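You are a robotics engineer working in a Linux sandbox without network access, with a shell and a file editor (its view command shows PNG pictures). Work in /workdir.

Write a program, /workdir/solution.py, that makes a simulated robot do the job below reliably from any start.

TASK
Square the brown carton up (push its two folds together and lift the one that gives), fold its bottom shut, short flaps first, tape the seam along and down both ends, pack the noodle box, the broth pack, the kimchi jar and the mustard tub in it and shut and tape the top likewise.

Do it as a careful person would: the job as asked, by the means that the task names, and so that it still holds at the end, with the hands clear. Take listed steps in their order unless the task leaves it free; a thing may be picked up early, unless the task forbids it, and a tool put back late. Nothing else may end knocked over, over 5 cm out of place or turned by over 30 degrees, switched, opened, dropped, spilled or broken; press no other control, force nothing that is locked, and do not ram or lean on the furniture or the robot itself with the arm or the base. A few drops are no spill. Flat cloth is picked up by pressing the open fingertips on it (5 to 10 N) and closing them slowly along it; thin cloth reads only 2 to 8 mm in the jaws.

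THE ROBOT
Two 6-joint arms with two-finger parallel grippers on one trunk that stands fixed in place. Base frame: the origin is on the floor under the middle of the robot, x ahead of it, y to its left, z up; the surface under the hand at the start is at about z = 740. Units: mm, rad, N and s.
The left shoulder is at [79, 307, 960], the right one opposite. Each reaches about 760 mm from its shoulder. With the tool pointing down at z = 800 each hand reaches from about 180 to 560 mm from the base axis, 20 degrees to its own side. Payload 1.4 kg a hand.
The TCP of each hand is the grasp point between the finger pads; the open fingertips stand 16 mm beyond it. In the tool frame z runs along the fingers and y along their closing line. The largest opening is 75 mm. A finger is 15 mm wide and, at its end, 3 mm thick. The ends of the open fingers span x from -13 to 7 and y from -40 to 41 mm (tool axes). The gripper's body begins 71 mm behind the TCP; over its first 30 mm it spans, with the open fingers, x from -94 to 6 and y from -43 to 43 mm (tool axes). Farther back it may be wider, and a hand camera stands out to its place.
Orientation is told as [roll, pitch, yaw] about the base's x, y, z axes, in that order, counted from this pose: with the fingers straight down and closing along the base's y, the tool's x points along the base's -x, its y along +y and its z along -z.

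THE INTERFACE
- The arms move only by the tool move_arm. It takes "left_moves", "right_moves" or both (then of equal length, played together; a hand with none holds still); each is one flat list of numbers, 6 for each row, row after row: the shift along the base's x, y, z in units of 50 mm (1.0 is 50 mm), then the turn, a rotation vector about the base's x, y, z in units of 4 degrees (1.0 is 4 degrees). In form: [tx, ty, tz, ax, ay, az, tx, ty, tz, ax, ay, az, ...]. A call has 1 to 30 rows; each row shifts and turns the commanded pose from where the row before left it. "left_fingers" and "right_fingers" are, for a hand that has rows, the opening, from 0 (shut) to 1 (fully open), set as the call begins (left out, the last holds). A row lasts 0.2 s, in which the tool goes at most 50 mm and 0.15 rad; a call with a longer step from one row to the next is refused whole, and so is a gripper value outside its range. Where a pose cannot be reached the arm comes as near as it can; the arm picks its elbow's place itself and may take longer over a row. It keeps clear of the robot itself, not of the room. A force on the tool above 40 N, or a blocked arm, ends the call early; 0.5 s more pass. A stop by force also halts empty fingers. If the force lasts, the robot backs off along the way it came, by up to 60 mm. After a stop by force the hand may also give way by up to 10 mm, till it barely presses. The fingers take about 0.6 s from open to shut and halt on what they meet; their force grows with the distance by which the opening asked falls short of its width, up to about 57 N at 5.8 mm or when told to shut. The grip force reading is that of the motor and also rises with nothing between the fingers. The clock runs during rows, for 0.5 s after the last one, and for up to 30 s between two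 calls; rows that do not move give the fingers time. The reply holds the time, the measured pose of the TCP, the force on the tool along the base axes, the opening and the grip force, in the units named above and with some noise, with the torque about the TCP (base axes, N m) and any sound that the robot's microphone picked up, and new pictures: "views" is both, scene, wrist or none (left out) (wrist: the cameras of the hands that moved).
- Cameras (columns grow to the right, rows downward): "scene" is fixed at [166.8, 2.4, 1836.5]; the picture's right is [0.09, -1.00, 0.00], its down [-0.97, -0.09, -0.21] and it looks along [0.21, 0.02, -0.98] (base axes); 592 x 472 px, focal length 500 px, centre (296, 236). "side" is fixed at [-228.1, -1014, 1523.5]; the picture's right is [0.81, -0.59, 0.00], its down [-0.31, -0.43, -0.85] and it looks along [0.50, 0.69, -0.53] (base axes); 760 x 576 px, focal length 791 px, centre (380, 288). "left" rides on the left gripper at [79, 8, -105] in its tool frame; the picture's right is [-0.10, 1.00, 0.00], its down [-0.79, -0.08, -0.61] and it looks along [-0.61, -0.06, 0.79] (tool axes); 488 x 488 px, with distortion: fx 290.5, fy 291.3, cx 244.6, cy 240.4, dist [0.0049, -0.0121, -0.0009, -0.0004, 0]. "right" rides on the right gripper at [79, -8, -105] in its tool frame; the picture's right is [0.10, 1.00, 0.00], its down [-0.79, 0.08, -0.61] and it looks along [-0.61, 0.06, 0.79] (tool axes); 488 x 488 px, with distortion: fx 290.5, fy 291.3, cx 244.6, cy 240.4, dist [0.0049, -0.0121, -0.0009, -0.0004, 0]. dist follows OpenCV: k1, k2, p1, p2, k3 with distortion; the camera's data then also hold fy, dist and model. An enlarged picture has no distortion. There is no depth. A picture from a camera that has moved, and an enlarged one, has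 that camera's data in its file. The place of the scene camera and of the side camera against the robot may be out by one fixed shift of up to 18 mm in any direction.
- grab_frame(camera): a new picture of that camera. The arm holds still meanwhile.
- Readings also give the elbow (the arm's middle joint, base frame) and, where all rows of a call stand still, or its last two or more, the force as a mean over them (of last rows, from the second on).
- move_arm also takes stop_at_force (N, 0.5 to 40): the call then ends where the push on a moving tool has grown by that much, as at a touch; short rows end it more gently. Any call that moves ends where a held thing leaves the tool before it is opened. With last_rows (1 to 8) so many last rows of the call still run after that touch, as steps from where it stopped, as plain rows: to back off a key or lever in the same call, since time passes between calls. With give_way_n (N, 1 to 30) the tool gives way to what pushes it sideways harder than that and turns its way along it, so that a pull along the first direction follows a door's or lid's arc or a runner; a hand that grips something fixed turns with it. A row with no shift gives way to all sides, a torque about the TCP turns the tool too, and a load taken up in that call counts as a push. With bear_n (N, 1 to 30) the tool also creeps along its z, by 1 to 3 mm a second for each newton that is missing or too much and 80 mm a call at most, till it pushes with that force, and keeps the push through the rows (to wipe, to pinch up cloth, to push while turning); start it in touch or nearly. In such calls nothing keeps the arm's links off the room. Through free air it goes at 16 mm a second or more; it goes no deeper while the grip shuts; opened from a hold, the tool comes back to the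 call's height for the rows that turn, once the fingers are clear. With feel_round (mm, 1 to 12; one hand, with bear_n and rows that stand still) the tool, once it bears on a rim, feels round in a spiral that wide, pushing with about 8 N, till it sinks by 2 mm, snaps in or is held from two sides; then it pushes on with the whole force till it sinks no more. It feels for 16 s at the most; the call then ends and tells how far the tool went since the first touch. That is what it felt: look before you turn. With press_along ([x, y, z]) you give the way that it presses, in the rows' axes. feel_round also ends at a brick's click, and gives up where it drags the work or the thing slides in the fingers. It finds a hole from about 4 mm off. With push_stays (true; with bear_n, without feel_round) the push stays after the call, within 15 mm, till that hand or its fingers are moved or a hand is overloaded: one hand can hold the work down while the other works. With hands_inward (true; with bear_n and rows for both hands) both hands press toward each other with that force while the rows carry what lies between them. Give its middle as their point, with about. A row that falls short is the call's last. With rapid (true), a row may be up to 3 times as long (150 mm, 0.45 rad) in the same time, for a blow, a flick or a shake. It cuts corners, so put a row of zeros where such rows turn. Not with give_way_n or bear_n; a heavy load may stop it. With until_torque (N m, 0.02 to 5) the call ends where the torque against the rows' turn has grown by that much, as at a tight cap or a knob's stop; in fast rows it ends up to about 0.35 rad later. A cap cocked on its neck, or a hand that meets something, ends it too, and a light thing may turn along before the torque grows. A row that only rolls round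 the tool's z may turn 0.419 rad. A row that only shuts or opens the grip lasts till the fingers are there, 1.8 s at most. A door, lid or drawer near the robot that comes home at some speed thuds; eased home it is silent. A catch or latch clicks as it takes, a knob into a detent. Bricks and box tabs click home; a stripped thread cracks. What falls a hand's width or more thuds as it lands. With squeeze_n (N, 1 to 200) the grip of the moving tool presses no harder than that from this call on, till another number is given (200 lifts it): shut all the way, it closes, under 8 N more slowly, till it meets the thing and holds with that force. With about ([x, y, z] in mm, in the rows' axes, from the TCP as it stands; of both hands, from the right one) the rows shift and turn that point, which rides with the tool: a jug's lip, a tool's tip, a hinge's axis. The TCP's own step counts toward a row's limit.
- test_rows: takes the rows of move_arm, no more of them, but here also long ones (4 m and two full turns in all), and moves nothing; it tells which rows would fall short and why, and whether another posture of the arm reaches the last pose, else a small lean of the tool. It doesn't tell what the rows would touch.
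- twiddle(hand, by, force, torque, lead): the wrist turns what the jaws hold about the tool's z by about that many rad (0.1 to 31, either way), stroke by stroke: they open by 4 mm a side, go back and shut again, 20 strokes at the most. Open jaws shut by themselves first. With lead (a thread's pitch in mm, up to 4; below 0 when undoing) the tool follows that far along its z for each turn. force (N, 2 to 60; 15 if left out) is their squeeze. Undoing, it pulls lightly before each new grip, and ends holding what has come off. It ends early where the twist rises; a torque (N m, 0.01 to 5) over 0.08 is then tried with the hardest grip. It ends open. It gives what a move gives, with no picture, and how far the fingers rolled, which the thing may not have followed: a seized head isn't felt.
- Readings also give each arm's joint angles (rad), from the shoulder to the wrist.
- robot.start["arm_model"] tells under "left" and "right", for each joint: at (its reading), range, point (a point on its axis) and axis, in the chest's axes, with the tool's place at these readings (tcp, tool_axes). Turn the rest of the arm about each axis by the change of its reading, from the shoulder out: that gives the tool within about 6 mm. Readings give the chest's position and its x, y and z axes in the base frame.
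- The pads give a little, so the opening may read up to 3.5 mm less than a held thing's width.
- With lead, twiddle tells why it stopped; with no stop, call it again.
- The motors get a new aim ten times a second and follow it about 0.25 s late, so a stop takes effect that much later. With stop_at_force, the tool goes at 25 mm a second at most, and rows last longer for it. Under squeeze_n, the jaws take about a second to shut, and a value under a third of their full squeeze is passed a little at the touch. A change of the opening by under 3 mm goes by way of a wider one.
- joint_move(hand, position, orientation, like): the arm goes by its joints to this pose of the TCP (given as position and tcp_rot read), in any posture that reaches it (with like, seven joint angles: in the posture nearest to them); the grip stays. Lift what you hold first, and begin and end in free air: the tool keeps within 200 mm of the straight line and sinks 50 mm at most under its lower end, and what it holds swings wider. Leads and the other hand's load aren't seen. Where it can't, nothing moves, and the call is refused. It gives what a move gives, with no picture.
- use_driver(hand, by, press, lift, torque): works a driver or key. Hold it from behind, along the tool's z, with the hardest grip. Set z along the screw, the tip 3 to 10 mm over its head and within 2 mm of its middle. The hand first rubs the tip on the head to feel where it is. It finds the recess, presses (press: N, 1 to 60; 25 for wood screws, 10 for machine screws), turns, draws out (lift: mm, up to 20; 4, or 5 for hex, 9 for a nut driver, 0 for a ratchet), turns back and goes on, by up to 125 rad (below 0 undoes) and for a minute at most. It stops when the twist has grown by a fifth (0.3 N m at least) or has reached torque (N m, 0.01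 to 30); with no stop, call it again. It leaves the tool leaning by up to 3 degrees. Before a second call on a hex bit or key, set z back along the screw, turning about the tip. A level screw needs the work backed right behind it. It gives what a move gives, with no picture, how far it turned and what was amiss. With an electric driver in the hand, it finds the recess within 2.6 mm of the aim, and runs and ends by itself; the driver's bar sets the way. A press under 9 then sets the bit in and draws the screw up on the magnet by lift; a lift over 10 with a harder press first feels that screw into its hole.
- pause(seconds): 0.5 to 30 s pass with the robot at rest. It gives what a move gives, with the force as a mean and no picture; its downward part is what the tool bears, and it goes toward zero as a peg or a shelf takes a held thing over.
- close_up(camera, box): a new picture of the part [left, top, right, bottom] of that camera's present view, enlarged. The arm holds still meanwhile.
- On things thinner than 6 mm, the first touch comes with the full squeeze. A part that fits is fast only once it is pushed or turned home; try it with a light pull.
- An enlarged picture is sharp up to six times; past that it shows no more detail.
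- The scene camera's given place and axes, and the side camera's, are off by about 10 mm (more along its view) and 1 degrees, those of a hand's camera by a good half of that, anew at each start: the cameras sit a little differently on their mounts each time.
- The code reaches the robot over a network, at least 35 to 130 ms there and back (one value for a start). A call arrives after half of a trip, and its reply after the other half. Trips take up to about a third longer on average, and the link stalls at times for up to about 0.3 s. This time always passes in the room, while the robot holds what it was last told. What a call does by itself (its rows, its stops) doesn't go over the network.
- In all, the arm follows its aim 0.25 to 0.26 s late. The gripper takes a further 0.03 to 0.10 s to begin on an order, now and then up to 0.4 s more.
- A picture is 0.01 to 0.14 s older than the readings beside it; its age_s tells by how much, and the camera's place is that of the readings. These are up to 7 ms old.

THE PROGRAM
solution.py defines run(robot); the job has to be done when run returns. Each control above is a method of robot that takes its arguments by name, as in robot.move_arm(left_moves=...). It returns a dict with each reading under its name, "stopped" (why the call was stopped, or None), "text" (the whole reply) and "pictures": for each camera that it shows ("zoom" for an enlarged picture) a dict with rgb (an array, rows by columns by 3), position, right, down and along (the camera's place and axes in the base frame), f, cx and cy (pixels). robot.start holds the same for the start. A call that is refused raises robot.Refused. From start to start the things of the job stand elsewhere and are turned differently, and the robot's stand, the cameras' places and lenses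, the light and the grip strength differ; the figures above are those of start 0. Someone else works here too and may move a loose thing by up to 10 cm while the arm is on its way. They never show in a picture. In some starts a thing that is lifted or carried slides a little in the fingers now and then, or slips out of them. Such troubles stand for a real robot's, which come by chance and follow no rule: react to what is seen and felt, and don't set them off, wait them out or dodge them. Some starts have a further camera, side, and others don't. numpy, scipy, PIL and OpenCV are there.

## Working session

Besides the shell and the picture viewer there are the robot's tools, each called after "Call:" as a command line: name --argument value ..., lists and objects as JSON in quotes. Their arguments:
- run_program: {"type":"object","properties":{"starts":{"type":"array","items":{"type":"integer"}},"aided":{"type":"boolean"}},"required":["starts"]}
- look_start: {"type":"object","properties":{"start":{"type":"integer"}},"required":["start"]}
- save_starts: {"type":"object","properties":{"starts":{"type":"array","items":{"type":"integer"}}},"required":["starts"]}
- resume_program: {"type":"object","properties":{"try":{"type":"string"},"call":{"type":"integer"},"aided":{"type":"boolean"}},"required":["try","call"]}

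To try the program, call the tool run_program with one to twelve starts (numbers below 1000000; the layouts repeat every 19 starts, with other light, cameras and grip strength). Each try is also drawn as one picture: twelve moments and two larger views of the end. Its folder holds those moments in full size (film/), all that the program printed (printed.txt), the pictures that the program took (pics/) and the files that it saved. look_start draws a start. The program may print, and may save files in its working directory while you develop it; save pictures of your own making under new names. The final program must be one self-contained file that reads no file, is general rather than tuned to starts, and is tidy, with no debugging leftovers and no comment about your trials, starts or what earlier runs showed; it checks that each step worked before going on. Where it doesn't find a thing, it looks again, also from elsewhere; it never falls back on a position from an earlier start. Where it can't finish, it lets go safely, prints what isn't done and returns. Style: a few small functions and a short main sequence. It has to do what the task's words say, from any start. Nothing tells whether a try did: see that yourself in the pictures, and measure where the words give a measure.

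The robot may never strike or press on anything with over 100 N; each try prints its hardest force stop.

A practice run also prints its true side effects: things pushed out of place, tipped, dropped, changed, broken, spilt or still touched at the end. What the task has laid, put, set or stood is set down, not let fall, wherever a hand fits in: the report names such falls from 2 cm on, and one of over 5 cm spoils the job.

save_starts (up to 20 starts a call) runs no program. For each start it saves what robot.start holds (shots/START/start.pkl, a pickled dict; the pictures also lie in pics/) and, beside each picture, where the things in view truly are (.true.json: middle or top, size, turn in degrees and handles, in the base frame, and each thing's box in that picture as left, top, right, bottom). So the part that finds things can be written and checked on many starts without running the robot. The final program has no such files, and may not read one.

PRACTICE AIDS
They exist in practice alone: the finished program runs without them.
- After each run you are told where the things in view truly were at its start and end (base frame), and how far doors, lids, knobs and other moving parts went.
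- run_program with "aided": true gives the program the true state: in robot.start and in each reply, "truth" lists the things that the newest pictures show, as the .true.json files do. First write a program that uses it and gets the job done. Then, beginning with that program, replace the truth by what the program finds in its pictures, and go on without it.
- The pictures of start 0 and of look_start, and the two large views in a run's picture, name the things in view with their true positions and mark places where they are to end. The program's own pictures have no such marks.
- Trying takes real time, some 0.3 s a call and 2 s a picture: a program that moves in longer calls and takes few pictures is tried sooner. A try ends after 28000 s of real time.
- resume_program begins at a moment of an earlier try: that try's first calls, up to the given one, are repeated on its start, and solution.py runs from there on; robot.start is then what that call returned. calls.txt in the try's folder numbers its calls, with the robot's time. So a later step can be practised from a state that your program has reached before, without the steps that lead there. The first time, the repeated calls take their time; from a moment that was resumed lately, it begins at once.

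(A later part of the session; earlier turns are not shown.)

Call:
run_program --starts '[53,55,60,62,65,70]' --aided true

```text
start 53: the program ran to its end; ended at 375 s after 237 calls; force stops 0; side effects: mustard tub was let fall 3 cm into its place; picture: runs/078_start53/film.png
truly, at the start (base frame, mm): brown carton middle [350.0, -75.0, 742.0], turned -90.0 degrees; noodle box middle [262.0, 141.0, 757.0], turned 130.0 degrees; brown carton inside top [300.0, -75.0, 818.0], turned -90.0 degrees; broth pack middle [524.0, 200.0, 772.0], turned -65.0 degrees; kimchi jar middle [439.0, 129.0, 770.0], turned 57.0 degrees; mustard tub middle [421.0, 262.0, 760.0], turned -29.0 degrees; brown carton left bottom flap middle [260.0, -40.0, 748.0], turned to 0.0 degrees (shut 90.0, open 0.0); brown carton front bottom flap middle [256.0, -75.0, 742.0], turned to 0.0 degrees (shut 90.0, open 0.0); brown carton left wall middle [350.0, -40.0, 748.0], turned to 2.0 degrees (shut 90.0, open 0.0); tie ring middle [258.0, 535.0, 746.0], turned -45.0 degrees; brown carton back bottom flap middle [256.0, -225.0, 751.0], turned to 0.0 degrees (shut 90.0, open 0.0); brown carton left top flap middle [440.0, -40.0, 748.0], turned to 0.0 degrees (shut 90.0, open 0.0); brown carton back wall middle [350.0, -225.0, 751.0], turned to 178.0 degrees (shut 90.0, open 0.0); brown carton front top flap middle [444.0, -75.0, 742.0], turned to 0.0 degrees (shut 90.0, open 0.0); splash pan middle [275.0, 360.0, 749.0], turned -78.0 degrees; brown carton right bottom flap middle [260.0, -260.0, 744.0], turned to -0.0 degrees (shut 90.0, open 0.0)
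truly, at the end (base frame, mm): brown carton middle [346.0, -43.0, 742.0], turned -88.0 degrees; noodle box middle [262.0, 141.0, 757.0], turned 130.0 degrees; brown carton inside top [297.0, -44.0, 818.0], turned -88.0 degrees; broth pack middle [348.0, 189.0, 772.0], turned -54.0 degrees; kimchi jar middle [446.0, 173.0, 770.0], turned 44.0 degrees; mustard tub middle [397.0, 270.0, 760.0], turned -23.0 degrees; red tape gun middle [269.0, -488.0, 767.0], turned 102.0 degrees; tie ring middle [258.0, 535.0, 746.0], turned -45.0 degrees; splash pan middle [275.0, 360.0, 749.0], turned -78.0 degrees; pickled radish pot middle [155.0, -795.0, 763.0], turned -90.0 degrees; bean sprout pot middle [245.0, -795.0, 763.0], turned -90.0 degrees; cup washer foot middle [435.0, 485.0, 759.0], turned -90.0 degrees; kimchi pot middle [65.0, -795.0, 763.0], turned -90.0 degrees; brown carton right bottom flap middle [262.0, -230.0, 744.0], turned to -0.1 degrees (shut 90.0, open 0.0); brown carton back bottom flap middle [257.0, -195.0, 751.0], turned to 0.3 degrees (shut 90.0, open 0.0); brown carton right wall middle [352.0, -228.0, 744.0], turned to 2.0 degrees (shut 90.0, open 0.0)
truly, parts that move: brown carton left bottom flap turns from 90 (shut) to 0 (open) degrees: 0 at the start, 0 to 0.3 on the way, 0.3 at the end; brown carton front bottom flap turns from 90 (shut) to 0 (open) degrees: 0 at the start, 0 to 0.1 on the way, 0.1 at the end; brown carton left wall turns from 90 (shut) to 0 (open) degrees: 2 at the start, 2 to 2 on the way, 2 at the end; brown carton back bottom flap turns from 90 (shut) to 0 (open) degrees: 0 at the start, 0 to 0.3 on the way, 0.3 at the end; brown carton left top flap turns from 90 (shut) to 0 (open) degrees: 0 at the start, 0 to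 0 on the way, 0 at the end; brown carton back wall turns from 90 (shut) to 0 (open) degrees: 178 at the start, 178 to 178 on the way, 178 at the end; brown carton front top flap turns from 90 (shut) to 0 (open) degrees: 0 at the start, 0 to 0 on the way, 0 at the end; brown carton right bottom flap turns from 90 (shut) to 0 (open) degrees: -0 at the start, -0.1 to -0 on the way, -0.1 at the end
Mishap: test drop
Mishap: test drop
Mishap: test drop
Mishap: test drop
Mishap: the tape gun is not in sight
Mishap: the tape gun is not in sight
Mishap: the tape gun is not in sight
Mishap: the tape gun is not in sight
Mishap: the tape gun is not in sight
Mishap: the tape gun is not in sight

start 55: the program ran to its end; ended at 374 s after 236 calls; force stops 0; side effects: broth pack was let fall 4 cm into its place; kimchi jar was let fall 3 cm into its place; mustard tub was let fall 3 cm into its place; picture: runs/078_start55/film.png
truly, at the start (base frame, mm): brown carton middle [261.0, -154.0, 742.0], turned -74.0 degrees; noodle box middle [337.0, 89.0, 757.0], turned 82.0 degrees; brown carton inside top [213.0, -168.0, 818.0], turned -74.0 degrees; broth pack middle [252.0, 158.0, 772.0], turned -115.0 degrees; kimchi jar middle [449.0, 85.0, 770.0], turned -114.0 degrees; mustard tub middle [420.0, 224.0, 760.0], turned 29.0 degrees; brown carton back top flap middle [392.0, -272.0, 751.0], turned to 0.0 degrees (shut 90.0, open 0.0); brown carton back wall middle [302.0, -298.0, 751.0], turned to 178.0 degrees (shut 90.0, open 0.0); tie ring middle [258.0, 485.0, 746.0], turned -45.0 degrees; splash pan middle [275.0, 310.0, 749.0], turned -78.0 degrees; cup washer foot middle [435.0, 435.0, 759.0], turned -90.0 degrees; brown carton back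 bottom flap middle [212.0, -324.0, 751.0], turned to 0.0 degrees (shut 90.0, open 0.0); brown carton front top flap middle [351.0, -128.0, 742.0], turned to 0.0 degrees (shut 90.0, open 0.0); red tape gun middle [366.0, -462.0, 769.0], turned -1.0 degrees; brown carton left top flap middle [337.0, -96.0, 748.0], turned to 0.0 degrees (shut 90.0, open 0.0); brown carton left wall middle [251.0, -120.0, 748.0], turned to 2.0 degrees (shut 90.0, open 0.0)
truly, at the end (base frame, mm): brown carton middle [255.0, -129.0, 744.0], turned -72.0 degrees; noodle box middle [338.0, 90.0, 757.0], turned 82.0 degrees; brown carton inside top [208.0, -147.0, 821.0], turned -72.0 degrees; broth pack middle [296.0, 187.0, 775.0], turned -122.0 degrees; kimchi jar middle [430.0, 99.0, 770.0], turned -105.0 degrees; mustard tub middle [418.0, 198.0, 760.0], turned 42.0 degrees; tie ring middle [258.0, 485.0, 746.0], turned -45.0 degrees; red tape gun middle [360.0, -493.0, 767.0], turned 119.0 degrees; brown carton back bottom flap middle [212.0, -301.0, 750.0], turned to 0.4 degrees (shut 90.0, open 0.0); splash pan middle [275.0, 312.0, 749.0], turned -78.0 degrees; brown carton back wall middle [302.0, -272.0, 750.0], turned to 178.0 degrees (shut 90.0, open 0.0); cup washer foot middle [435.0, 435.0, 759.0], turned -90.0 degrees; pickled radish pot middle [155.0, -845.0, 763.0], turned -90.0 degrees; bean sprout pot middle [245.0, -845.0, 763.0], turned -90.0 degrees; kimchi pot middle [65.0, -845.0, 763.0], turned -90.0 degrees; brown carton back top flap middle [391.0, -243.0, 750.0], turned to 0.2 degrees (shut 90.0, open 0.0)
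truly, parts that move: brown carton back top flap turns from 90 (shut) to 0 (open) degrees: 0 at the start, 0 to 0.2 on the way, 0.2 at the end; brown carton back wall turns from 90 (shut) to 0 (open) degrees: 178 at the start, 178 to 178 on the way, 178 at the end; brown carton back bottom flap turns from 90 (shut) to 0 (open) degrees: 0 at the start, 0 to 0.4 on the way, 0.4 at the end; brown carton front top flap turns from 90 (shut) to 0 (open) degrees: 0 at the start, 0 to 0.1 on the way, 0.1 at the end; brown carton left top flap turns from 90 (shut) to 0 (open) degrees: 0 at the start, 0 to 0.3 on the way, 0.3 at the end; brown carton left wall turns from 90 (shut) to 0 (open) degrees: 2 at the start, 2 to 2 on the way, 2 at the end; brown carton front bottom flap turns from 90 (shut) to 0 (open) degrees: 0 at the start, 0 to 0.1 on the way, 0.1 at the end; brown carton left bottom flap turns from 90 (shut) to 0 (open) degrees: 0 at the start, 0 to 0.2 on the way, 0.2 at the end
Mishap: test drop
Mishap: test drop
Mishap: test drop
Mishap: test drop
Mishap: the tape gun is not in sight
Mishap: the tape gun is not in sight
Mishap: the tape gun is not in sight
Mishap: the tape gun is not in sight
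Mishap: the tape gun is not in sight
Mishap: the tape gun is not in sight

start 60: the program ran to its end; ended at 390 s after 234 calls; force stops 0; side effects: mustard tub was let fall 3 cm into its place; picture: runs/078_start60/film.png
truly, at the start (base frame, mm): brown carton middle [322.0, -197.0, 742.0], turned -68.0 degrees; noodle box middle [338.0, -7.0, 757.0], turned 1.0 degrees; brown carton inside top [276.0, -215.0, 818.0], turned -68.0 degrees; broth pack middle [545.0, 107.0, 772.0], turned -138.0 degrees; kimchi jar middle [426.0, 92.0, 770.0], turned 67.0 degrees; mustard tub middle [522.0, 223.0, 760.0], turned -3.0 degrees; tie ring middle [308.0, 435.0, 746.0], turned -45.0 degrees; brown carton left wall middle [309.0, -164.0, 748.0], turned to 2.0 degrees (shut 90.0, open 0.0); brown carton front bottom flap middle [235.0, -232.0, 742.0], turned to 0.0 degrees (shut 90.0, open 0.0); brown carton left bottom flap middle [226.0, -198.0, 748.0], turned to 0.0 degrees (shut 90.0, open 0.0); splash pan middle [325.0, 260.0, 749.0], turned -78.0 degrees; brown carton back wall middle [379.0, -336.0, 751.0], turned to 178.0 degrees (shut 90.0, open 0.0); brown carton back bottom flap middle [292.0, -371.0, 751.0], turned to 0.0 degrees (shut 90.0, open 0.0); brown carton left top flap middle [392.0, -130.0, 748.0], turned to 0.0 degrees (shut 90.0, open 0.0); brown carton front top flap middle [409.0, -162.0, 742.0], turned to 0.0 degrees (shut 90.0, open 0.0); cup washer foot middle [485.0, 385.0, 759.0], turned -90.0 degrees
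truly, at the end (base frame, mm): 
truly, parts that move: brown carton left wall turns from 90 (shut) to 0 (open) degrees: 2 at the start, 2 to 2 on the way, 2 at the end; brown carton front bottom flap turns from 90 (shut) to 0 (open) degrees: 0 at the start, 0 to 0 on the way, 0 at the end; brown carton left bottom flap turns from 90 (shut) to 0 (open) degrees: 0 at the start, 0 to 0 on the way, 0 at the end; brown carton back wall turns from 90 (shut) to 0 (open) degrees: 178 at the start, 178 to 178 on the way, 178 at the end; brown carton back bottom flap turns from 90 (shut) to 0 (open) degrees: 0 at the start, 0 to 0 on the way, 0 at the end; brown carton left top flap turns from 90 (shut) to 0 (open) degrees: 0 at the start, 0 to 0 on the way, 0 at the end; brown carton front top flap turns from 90 (shut) to 0 (open) degrees: 0 at the start, 0 to 0 on the way, 0 at the end; brown carton back top flap turns from 90 (shut) to 0 (open) degrees: 0 at the start, 0 to 0 on the way, 0 at the end
Mishap: test drop
Mishap: the broth pack is not where it was
Mishap: test drop
Mishap: test drop
Mishap: the fingers missed the tape gun
Mishap: the tape gun is not in sight
Mishap: the tape gun is not in sight
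Mishap: the tape gun is not in sight

start 62: the program ran to its end; ended at 425 s after 270 calls; force stops 0; side effects: kimchi jar was let fall 4 cm into its place; mustard tub was let fall 4 cm into its place; picture: runs/078_start62/film.png
truly, at the start (base frame, mm): brown carton middle [441.0, -66.0, 742.0], turned -87.0 degrees; noodle box middle [378.0, 216.0, 757.0], turned -6.0 degrees; brown carton inside top [391.0, -69.0, 818.0], turned -87.0 degrees; broth pack middle [317.0, 135.0, 772.0], turned -85.0 degrees; kimchi jar middle [607.0, 116.0, 770.0], turned 74.0 degrees; mustard tub middle [513.0, 119.0, 760.0], turned 41.0 degrees; brown carton front bottom flap middle [347.0, -70.0, 742.0], turned to 0.0 degrees (shut 90.0, open 0.0); brown carton left bottom flap middle [349.0, -35.0, 748.0], turned to 0.0 degrees (shut 90.0, open 0.0); brown carton back bottom flap middle [354.0, -220.0, 751.0], turned to 0.0 degrees (shut 90.0, open 0.0); brown carton right bottom flap middle [359.0, -255.0, 744.0], turned to -0.0 degrees (shut 90.0, open 0.0); brown carton left wall middle [439.0, -31.0, 748.0], turned to 2.0 degrees (shut 90.0, open 0.0); brown carton back wall middle [448.0, -216.0, 751.0], turned to 178.0 degrees (shut 90.0, open 0.0); splash pan middle [375.0, 360.0, 749.0], turned -78.0 degrees; brown carton right wall middle [449.0, -251.0, 744.0], turned to 2.0 degrees (shut 90.0, open 0.0); brown carton front top flap middle [535.0, -62.0, 742.0], turned to 0.0 degrees (shut 90.0, open 0.0); brown carton left top flap middle [529.0, -27.0, 748.0], turned to 0.0 degrees (shut 90.0, open 0.0)
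truly, at the end (base frame, mm): brown carton middle [432.0, -48.0, 742.0], turned -84.0 degrees; noodle box middle [378.0, 216.0, 757.0], turned -6.0 degrees; brown carton inside top [383.0, -53.0, 819.0], turned -84.0 degrees; broth pack middle [303.0, 150.0, 768.0], turned 122.0 degrees; kimchi jar middle [481.0, 326.0, 770.0], turned 43.0 degrees; mustard tub middle [450.0, 87.0, 760.0], turned -18.0 degrees; tie ring middle [358.0, 535.0, 746.0], turned -45.0 degrees; kimchi pot middle [165.0, -795.0, 763.0], turned -90.0 degrees; pickled radish pot middle [255.0, -795.0, 763.0], turned -90.0 degrees; splash pan middle [375.0, 360.0, 749.0], turned -78.0 degrees; bean sprout pot middle [345.0, -795.0, 763.0], turned -90.0 degrees; red tape gun middle [496.0, -444.0, 769.0], turned 85.0 degrees; brown carton right bottom flap middle [361.0, -241.0, 744.0], turned to -0.1 degrees (shut 90.0, open 0.0); black bean pot middle [165.0, -885.0, 763.0], turned -90.0 degrees; brown carton back bottom flap middle [354.0, -206.0, 751.0], turned to 0.2 degrees (shut 90.0, open 0.0); seaweed pot middle [255.0, -885.0, 763.0], turned -90.0 degrees
truly, parts that move: brown carton front bottom flap turns from 90 (shut) to 0 (open) degrees: 0 at the start, 0 to 0 on the way, 0 at the end; brown carton left bottom flap turns from 90 (shut) to 0 (open) degrees: 0 at the start, 0 to 0 on the way, 0 at the end; brown carton back bottom flap turns from 90 (shut) to 0 (open) degrees: 0 at the start, 0 to 0.2 on the way, 0.2 at the end; brown carton right bottom flap turns from 90 (shut) to 0 (open) degrees: -0 at the start, -0.1 to -0 on the way, -0.1 at the end; brown carton left wall turns from 90 (shut) to 0 (open) degrees: 2 at the start, 2 to 2 on the way, 2 at the end; brown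 carton back wall turns from 90 (shut) to 0 (open) degrees: 178 at the start, 178 to 178 on the way, 178 at the end; brown carton right wall turns from 90 (shut) to 0 (open) degrees: 2 at the start, 2 to 2 on the way, 2 at the end; brown carton front top flap turns from 90 (shut) to 0 (open) degrees: 0 at the start, 0 to 0 on the way, 0 at the end
Mishap: test drop
Mishap: test drop
Mishap: test drop
Mishap: test drop
Mishap: test drop
Mishap: the tape gun is not where it was
Mishap: the tape gun is not where it was
Mishap: the tape gun is not where it was
Mishap: the tape gun is not where it was
Mishap: the tape gun is not where it was
Mishap: the tape gun is not where it was

start 65: the program ran to its end; ended at 158 s after 137 calls; force stops 0; side effects: kit mustard is still touched; picture: runs/078_start65/film.png
truly, at the start (base frame, mm): brown carton middle [305.0, -16.0, 742.0], turned -78.0 degrees; noodle box middle [541.0, 230.0, 757.0], turned -3.0 degrees; brown carton inside top [256.0, -26.0, 818.0], turned -78.0 degrees; broth pack middle [497.0, 374.0, 772.0], turned 140.0 degrees; kimchi jar middle [381.0, 232.0, 770.0], turned -80.0 degrees; mustard tub middle [249.0, 254.0, 760.0], turned 129.0 degrees; brown carton left wall middle [297.0, 19.0, 748.0], turned to 2.0 degrees (shut 90.0, open 0.0); brown carton left bottom flap middle [209.0, 0.0, 748.0], turned to 0.0 degrees (shut 90.0, open 0.0); brown carton front bottom flap middle [213.0, -35.0, 742.0], turned to 0.0 degrees (shut 90.0, open 0.0); brown carton left top flap middle [385.0, 38.0, 748.0], turned to 0.0 degrees (shut 90.0, open 0.0); brown carton front top flap middle [396.0, 4.0, 742.0], turned to 0.0 degrees (shut 90.0, open 0.0); brown carton back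 wall middle [336.0, -162.0, 751.0], turned to 178.0 degrees (shut 90.0, open 0.0); brown carton back bottom flap middle [245.0, -182.0, 751.0], turned to 0.0 degrees (shut 90.0, open 0.0); splash pan middle [325.0, 410.0, 749.0], turned -78.0 degrees; brown carton right wall middle [344.0, -197.0, 744.0], turned to 2.0 degrees (shut 90.0, open 0.0); brown carton back top flap middle [428.0, -142.0, 751.0], turned to 0.0 degrees (shut 90.0, open 0.0)
truly, at the end (base frame, mm): brown carton middle [304.0, 54.0, 742.0], turned -82.0 degrees; noodle box middle [541.0, 230.0, 757.0], turned -3.0 degrees; brown carton inside top [255.0, 47.0, 818.0], turned -82.0 degrees; broth pack middle [497.0, 374.0, 772.0], turned 140.0 degrees; kimchi jar middle [381.0, 232.0, 770.0], turned -80.0 degrees; mustard tub middle [253.0, 238.0, 833.0], turned 130.0 degrees; brown carton left wall middle [300.0, 89.0, 748.0], turned to 2.0 degrees (shut 90.0, open 0.0); brown carton left bottom flap middle [211.0, 77.0, 748.0], turned to -0.2 degrees (shut 90.0, open 0.0); splash pan middle [325.0, 410.0, 749.0], turned -78.0 degrees; brown carton left top flap middle [389.0, 101.0, 748.0], turned to -0.3 degrees (shut 90.0, open 0.0); brown carton front bottom flap middle [211.0, 41.0, 742.0], turned to 0.5 degrees (shut 90.0, open 0.0); brown carton front top flap middle [397.0, 67.0, 742.0], turned to 0.5 degrees (shut 90.0, open 0.0); tie ring middle [308.0, 585.0, 746.0], turned -45.0 degrees; brown carton back wall middle [324.0, -95.0, 751.0], turned to 178.0 degrees (shut 90.0, open 0.0); brown carton back bottom flap middle [231.0, -107.0, 751.0], turned to -0.6 degrees (shut 90.0, open 0.0); brown carton back top flap middle [417.0, -82.0, 751.0], turned to 0.3 degrees (shut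 90.0, open 0.0)
truly, parts that move: brown carton left wall turns from 90 (shut) to 0 (open) degrees: 2 at the start, 2 to 2 on the way, 2 at the end; brown carton left bottom flap turns from 90 (shut) to 0 (open) degrees: 0 at the start, -0.2 to 0 on the way, -0.2 at the end; brown carton front bottom flap turns from 90 (shut) to 0 (open) degrees: 0 at the start, 0 to 0.5 on the way, 0.5 at the end; brown carton left top flap turns from 90 (shut) to 0 (open) degrees: 0 at the start, -0.3 to 0 on the way, -0.3 at the end; brown carton front top flap turns from 90 (shut) to 0 (open) degrees: 0 at the start, 0 to 0.5 on the way, 0.5 at the end; brown carton back wall turns from 90 (shut) to 0 (open) degrees: 178 at the start, 178 to 178 on the way, 178 at the end; brown carton back bottom flap turns from 90 (shut) to 0 (open) degrees: 0 at the start, -0.6 to 0 on the way, -0.6 at the end; brown carton right wall turns from 90 (shut) to 0 (open) degrees: 2 at the start, 2 to 2 on the way, 2 at the end
Mishap: a pose was out of reach
Mishap: a pose was out of reach
Mishap: a pose was out of reach
Mishap: a pose was out of reach
Mishap: a pose was out of reach
Mishap: test drop
Mishap: a pose was out of reach
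Mishap: a pose was out of reach
Mishap: a pose was out of reach
Mishap: a pose was out of reach

start 70: the program ran to its end; ended at 430 s after 263 calls; force stops 0; side effects: kimchi jar was let fall 4 cm into its place; mustard tub was let fall 2 cm into its place; picture: runs/078_start70/film.png
truly, at the start (base frame, mm): brown carton middle [449.0, -106.0, 742.0], turned -99.0 degrees; noodle box middle [390.0, 156.0, 757.0], turned 3.0 degrees; brown carton inside top [400.0, -99.0, 818.0], turned -99.0 degrees; broth pack middle [420.0, 87.0, 772.0], turned 168.0 degrees; kimchi jar middle [580.0, 58.0, 770.0], turned 4.0 degrees; mustard tub middle [569.0, 207.0, 760.0], turned 83.0 degrees; brown carton front bottom flap middle [356.0, -92.0, 742.0], turned to 0.0 degrees (shut 90.0, open 0.0); brown carton left bottom flap middle [365.0, -58.0, 748.0], turned to 0.0 degrees (shut 90.0, open 0.0); brown carton back bottom flap middle [333.0, -240.0, 751.0], turned to 0.0 degrees (shut 90.0, open 0.0); brown carton right bottom flap middle [331.0, -275.0, 744.0], turned to -0.0 degrees (shut 90.0, open 0.0); splash pan middle [375.0, 310.0, 749.0], turned -78.0 degrees; brown carton left wall middle [454.0, -72.0, 748.0], turned to 2.0 degrees (shut 90.0, open 0.0); brown carton back wall middle [425.0, -255.0, 751.0], turned to 178.0 degrees (shut 90.0, open 0.0); brown carton right wall middle [420.0, -289.0, 744.0], turned to 2.0 degrees (shut 90.0, open 0.0); brown carton left top flap middle [543.0, -86.0, 748.0], turned to 0.0 degrees (shut 90.0, open 0.0); brown carton front top flap middle [541.0, -121.0, 742.0], turned to 0.0 degrees (shut 90.0, open 0.0)
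truly, at the end (base frame, mm): brown carton middle [449.0, -106.0, 742.0], turned -99.0 degrees; noodle box middle [390.0, 156.0, 757.0], turned 3.0 degrees; brown carton inside top [400.0, -98.0, 819.0], turned -99.0 degrees; broth pack middle [420.0, 87.0, 772.0], turned 168.0 degrees; kimchi jar middle [544.0, 266.0, 770.0], turned -4.0 degrees; mustard tub middle [539.0, 145.0, 763.0], turned 70.0 degrees; red tape gun middle [330.0, -608.0, 767.0], turned 154.0 degrees; tie ring middle [358.0, 485.0, 746.0], turned -45.0 degrees; kimchi pot middle [165.0, -845.0, 763.0], turned -90.0 degrees; splash pan middle [375.0, 310.0, 749.0], turned -78.0 degrees; brown carton right bottom flap middle [331.0, -275.0, 744.0], turned to 0.0 degrees (shut 90.0, open 0.0); pickled radish pot middle [255.0, -845.0, 763.0], turned -90.0 degrees; brown carton back bottom flap middle [333.0, -240.0, 751.0], turned to 0.1 degrees (shut 90.0, open 0.0); bean sprout pot middle [345.0, -845.0, 763.0], turned -90.0 degrees; brown carton right wall middle [420.0, -289.0, 744.0], turned to 2.0 degrees (shut 90.0, open 0.0)
truly, parts that move: brown carton front bottom flap turns from 90 (shut) to 0 (open) degrees: 0 at the start, 0 to 0 on the way, -0 at the end; brown carton left bottom flap turns from 90 (shut) to 0 (open) degrees: 0 at the start, 0 to 0.3 on the way, 0.3 at the end; brown carton back bottom flap turns from 90 (shut) to 0 (open) degrees: 0 at the start, 0 to 0.1 on the way, 0.1 at the end; brown carton right bottom flap turns from 90 (shut) to 0 (open) degrees: -0 at the start, -0 to -0 on the way, 0 at the end; brown carton left wall turns from 90 (shut) to 0 (open) degrees: 2 at the start, 2 to 2 on the way, 2 at the end; brown carton back wall turns from 90 (shut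) to 0 (open) degrees: 178 at the start, 178 to 178 on the way, 178 at the end; brown carton right wall turns from 90 (shut) to 0 (open) degrees: 2 at the start, 2 to 2 on the way, 2 at the end; brown carton left top flap turns from 90 (shut) to 0 (open) degrees: 0 at the start, 0 to 0 on the way, 0 at the end
Mishap: test drop
Mishap: test drop
Mishap: there is no room to move the mustard tub
Mishap: there is no room to move the mustard tub
Mishap: there is no room to move the mustard tub
Mishap: there is no room to move the mustard tub
Mishap: there is no room to move the mustard tub
Mishap: there is no room to move the mustard tub
Mishap: test drop
Mishap: the tape gun is not in sight
Mishap: the tape gun is not in sight
Mishap: the tape gun is not in sight
Mishap: the tape gun is not in sight
Mishap: the tape gun is not in sight
Mishap: the tape gun is not in sight
```

```bash
cd /workdir && wc -l src/*.py && grep "DROP\|RESULT\|FAILED\|wrist" runs/078_start*/log.txt | cut -c1-220 | head -80
```

```text
  272 src/carton.py
  213 src/dev.py
  298 src/goods.py
  194 src/kin.py
  102 src/main.py
  212 src/motion.py
  200 src/scene.py
  294 src/tape.py
  178 src/vision.py
 1963 total
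runs/078_start53/log.txt: 26#12   wrist red tape F(272,-480,743|10) 0.88  true ([268.0, -470.0, 769.0], 6.0, 0)
runs/078_start53/log.txt: 33#15   wrist broth pa F(525,204,740|-67) 0.99  true ([524.0, 200.0, 772.0], -65.0, 0)
runs/078_start53/log.txt: 35#17   wrist broth pa F(526,204,738|-67) 0.89  true ([524.0, 200.0, 772.0], -65.0, 0)
runs/078_start53/log.txt:DROPPED broth pack ([348.0, 189.0, 772.0], -54.0, 0)
runs/078_start53/log.txt: 70#38   wrist broth pa F(344,194,738|125) 1.11  true ([348.0, 189.0, 772.0], -54.0, 0)
runs/078_start53/log.txt: 70#38   wrist broth pa F(348,192,734|126) 1.06 LYING[64 40 56] true ([348.0, 189.0, 772.0], -54.0, 0)
runs/078_start53/log.txt: 70#38   wrist broth pa F(359,190,709|125) 0.68 LYING[64 56 40] true ([348.0, 189.0, 772.0], -54.0, 0)
runs/078_start53/log.txt:RESULT broth pack ([348.0, 189.0, 772.0], -54.0, 0)
runs/078_start53/log.txt: 78#42   wrist mustard  F(418,265,743|1) 0.99  true ([421.0, 262.0, 760.0], -29.0, 0)
runs/078_start53/log.txt: 80#44   wrist mustard  F(420,263,742|2) 0.98  true ([421.0, 262.0, 760.0], -29.0, 0)
runs/078_start53/log.txt:DROPPED mustard tub ([397.0, 270.0, 760.0], -23.0, 0)
runs/078_start53/log.txt:109#61   wrist mustard  F(390,274,746|-0) 1.00  true ([397.0, 270.0, 760.0], -23.0, 0)
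runs/078_start53/log.txt:109#61   wrist mustard  F(389,274,745|-1) 0.75 LYING[40 46 46] true ([397.0, 270.0, 760.0], -23.0, 0)
runs/078_start53/log.txt:RESULT mustard tub ([397.0, 270.0, 760.0], -23.0, 0)
runs/078_start53/log.txt:118#65   wrist kimchi j F(437,133,745|-0) 1.33  true ([439.0, 129.0, 770.0], 57.0, 0)
runs/078_start53/log.txt:119#67   wrist kimchi j F(438,133,744|2) 1.31  true ([439.0, 129.0, 770.0], 57.0, 0)
runs/078_start53/log.txt:DROPPED kimchi jar ([446.0, 173.0, 770.0], 44.0, 0)
runs/078_start53/log.txt:150#84   wrist kimchi j F(441,179,744|-0) 1.33  true ([446.0, 173.0, 770.0], 44.0, 0)
runs/078_start53/log.txt:150#84   wrist kimchi j F(449,174,729|140) 0.77 LYING[60 54 54] true ([446.0, 173.0, 770.0], 44.0, 0)
runs/078_start53/log.txt:RESULT kimchi jar ([446.0, 173.0, 770.0], 44.0, 0)
runs/078_start53/log.txt:157#88   wrist red tape F(270,-477,737|10) 0.94  true ([268.0, -470.0, 769.0], 6.0, 0)
runs/078_start53/log.txt:158#90   wrist red tape F(270,-476,736|10) 0.98  true ([268.0, -470.0, 769.0], 6.0, 0)
runs/078_start53/log.txt:160#92   wrist red tape F(273,-476,739|10) 0.93  true ([268.0, -470.0, 769.0], 6.0, 0)
runs/078_start53/log.txt:177#101   wrist red tape F(314,-542,746|45) 0.93  true ([317.0, -534.0, 769.0], 42.0, 0)
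runs/078_start53/log.txt:179#103   wrist red tape F(313,-542,744|45) 0.92  true ([317.0, -534.0, 769.0], 42.0, 0)
runs/078_start53/log.txt:180#105   wrist red tape F(312,-541,747|45) 0.93  true ([317.0, -534.0, 769.0], 42.0, 0)
runs/078_start53/log.txt:DROP GUN at 0.62 [ 353 -431 1030]
runs/078_start53/log.txt:DROPPED gun ([269.0, -488.0, 767.0], 102.0, 176)
runs/078_start53/log.txt:217#124   wrist red tape None 0.00  true ([271.0, -583.0, 761.0], 102.0, 176)
runs/078_start53/log.txt:220#126   wrist red tape None 0.00  true ([271.0, -583.0, 761.0], 102.0, 176)
runs/078_start53/log.txt:222#128   wrist red tape None 0.00  true ([271.0, -583.0, 761.0], 102.0, 176)
runs/078_start53/log.txt:225#130   wrist red tape None 0.00  true ([271.0, -583.0, 761.0], 102.0, 176)
runs/078_start53/log.txt:229#132   wrist red tape None 0.00  true ([271.0, -583.0, 761.0], 102.0, 176)
runs/078_start53/log.txt:231#134   wrist red tape None 0.00  true ([271.0, -583.0, 761.0], 102.0, 176)
runs/078_start53/log.txt:244#143   wrist red tape None 0.00  true ([271.0, -583.0, 761.0], 102.0, 176)
runs/078_start53/log.txt:247#145   wrist red tape None 0.00  true ([271.0, -583.0, 761.0], 102.0, 176)
runs/078_start53/log.txt:249#147   wrist red tape None 0.00  true ([271.0, -583.0, 761.0], 102.0, 176)
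runs/078_start53/log.txt:252#149   wrist red tape None 0.00  true ([271.0, -583.0, 761.0], 102.0, 176)
runs/078_start53/log.txt:256#151   wrist red tape None 0.00  true ([271.0, -583.0, 761.0], 102.0, 176)
runs/078_start53/log.txt:258#153   wrist red tape None 0.00  true ([271.0, -583.0, 761.0], 102.0, 176)
runs/078_start53/log.txt:270#162   wrist red tape None 0.00  true ([271.0, -583.0, 761.0], 102.0, 176)
runs/078_start53/log.txt:273#164   wrist red tape None 0.00  true ([271.0, -583.0, 761.0], 102.0, 176)
runs/078_start53/log.txt:276#166   wrist red tape None 0.00  true ([271.0, -583.0, 761.0], 102.0, 176)
runs/078_start53/log.txt:278#168   wrist red tape None 0.00  true ([271.0, -583.0, 761.0], 102.0, 176)
runs/078_start53/log.txt:282#170   wrist red tape None 0.00  true ([271.0, -583.0, 761.0], 102.0, 176)
runs/078_start53/log.txt:285#172   wrist red tape None 0.00  true ([271.0, -583.0, 761.0], 102.0, 176)
runs/078_start53/log.txt:297#181   wrist red tape None 0.00  true ([271.0, -583.0, 761.0], 102.0, 176)
runs/078_start53/log.txt:300#183   wrist red tape None 0.00  true ([271.0, -583.0, 761.0], 102.0, 176)
runs/078_start53/log.txt:303#185   wrist red tape None 0.00  true ([271.0, -583.0, 761.0], 102.0, 176)
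runs/078_start53/log.txt:305#187   wrist red tape None 0.00  true ([271.0, -583.0, 761.0], 102.0, 176)
runs/078_start53/log.txt:309#189   wrist red tape None 0.00  true ([271.0, -583.0, 761.0], 102.0, 176)
runs/078_start53/log.txt:312#191   wrist red tape None 0.00  true ([271.0, -583.0, 761.0], 102.0, 176)
runs/078_start53/log.txt:324#200   wrist red tape None 0.00  true ([271.0, -583.0, 761.0], 102.0, 176)
runs/078_start53/log.txt:327#202   wrist red tape None 0.00  true ([271.0, -583.0, 761.0], 102.0, 176)
runs/078_start53/log.txt:329#204   wrist red tape None 0.00  true ([271.0, -583.0, 761.0], 102.0, 176)
runs/078_start53/log.txt:332#206   wrist red tape None 0.00  true ([271.0, -583.0, 761.0], 102.0, 176)
runs/078_start53/log.txt:336#208   wrist red tape None 0.00  true ([271.0, -583.0, 761.0], 102.0, 176)
runs/078_start53/log.txt:338#210   wrist red tape None 0.00  true ([271.0, -583.0, 761.0], 102.0, 176)
runs/078_start53/log.txt:351#219   wrist red tape None 0.00  true ([271.0, -583.0, 761.0], 102.0, 176)
runs/078_start53/log.txt:353#221   wrist red tape None 0.00  true ([271.0, -583.0, 761.0], 102.0, 176)
runs/078_start53/log.txt:356#223   wrist red tape None 0.00  true ([271.0, -583.0, 761.0], 102.0, 176)
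runs/078_start53/log.txt:359#225   wrist red tape None 0.00  true ([271.0, -583.0, 761.0], 102.0, 176)
runs/078_start53/log.txt:362#227   wrist red tape None 0.00  true ([271.0, -583.0, 761.0], 102.0, 176)
runs/078_start53/log.txt:365#229   wrist red tape None 0.00  true ([271.0, -583.0, 761.0], 102.0, 176)
runs/078_start53/log.txt:GUN FAILED it failed 6 times
runs/078_start55/log.txt: 23#11   wrist red tape F(281,-488,743|-2) 1.02  true ([272.0, -478.0, 769.0], -1.0, 0)
runs/078_start55/log.txt: 30#14   wrist broth pa F(249,162,738|65) 0.99  true ([252.0, 158.0, 772.0], -115.0, 0)
runs/078_start55/log.txt: 32#16   wrist broth pa F(252,163,736|65) 0.89  true ([252.0, 158.0, 772.0], -115.0, 0)
runs/078_start55/log.txt:DROPPED broth pack ([297.0, 186.0, 775.0], -123.0, 56)
runs/078_start55/log.txt: 67#37   wrist broth pa F(279,194,743|57) 0.77  true ([297.0, 186.0, 775.0], -123.0, 56)
runs/078_start55/log.txt: 67#37   wrist broth pa F(292,192,737|60) 0.49 LYING[64 40 56] true ([297.0, 186.0, 775.0], -123.0, 56)
runs/078_start55/log.txt: 67#37   wrist broth pa F(287,190,749|150) 0.72 LYING[64 56 40] true ([297.0, 186.0, 775.0], -123.0, 56)
runs/078_start55/log.txt:RESULT broth pack ([297.0, 186.0, 775.0], -123.0, 56)
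runs/078_start55/log.txt: 77#41   wrist kimchi j F(445,89,745|-0) 1.07  true ([449.0, 85.0, 770.0], -114.0, 0)
runs/078_start55/log.txt: 78#43   wrist kimchi j F(446,88,744|-1) 1.07  true ([449.0, 85.0, 770.0], -114.0, 0)
runs/078_start55/log.txt:DROPPED kimchi jar ([430.0, 99.0, 770.0], -105.0, 0)
runs/078_start55/log.txt:108#60   wrist kimchi j F(421,101,742|-0) 1.07  true ([430.0, 99.0, 770.0], -105.0, 0)
runs/078_start55/log.txt:108#60   wrist kimchi j F(426,96,732|131) 0.64 LYING[60 54 54] true ([430.0, 99.0, 770.0], -105.0, 0)
runs/078_start55/log.txt:RESULT kimchi jar ([430.0, 99.0, 770.0], -105.0, 0)
runs/078_start55/log.txt:117#64   wrist mustard  F(418,223,738|0) 1.00  true ([420.0, 224.0, 760.0], 29.0, 0)
```

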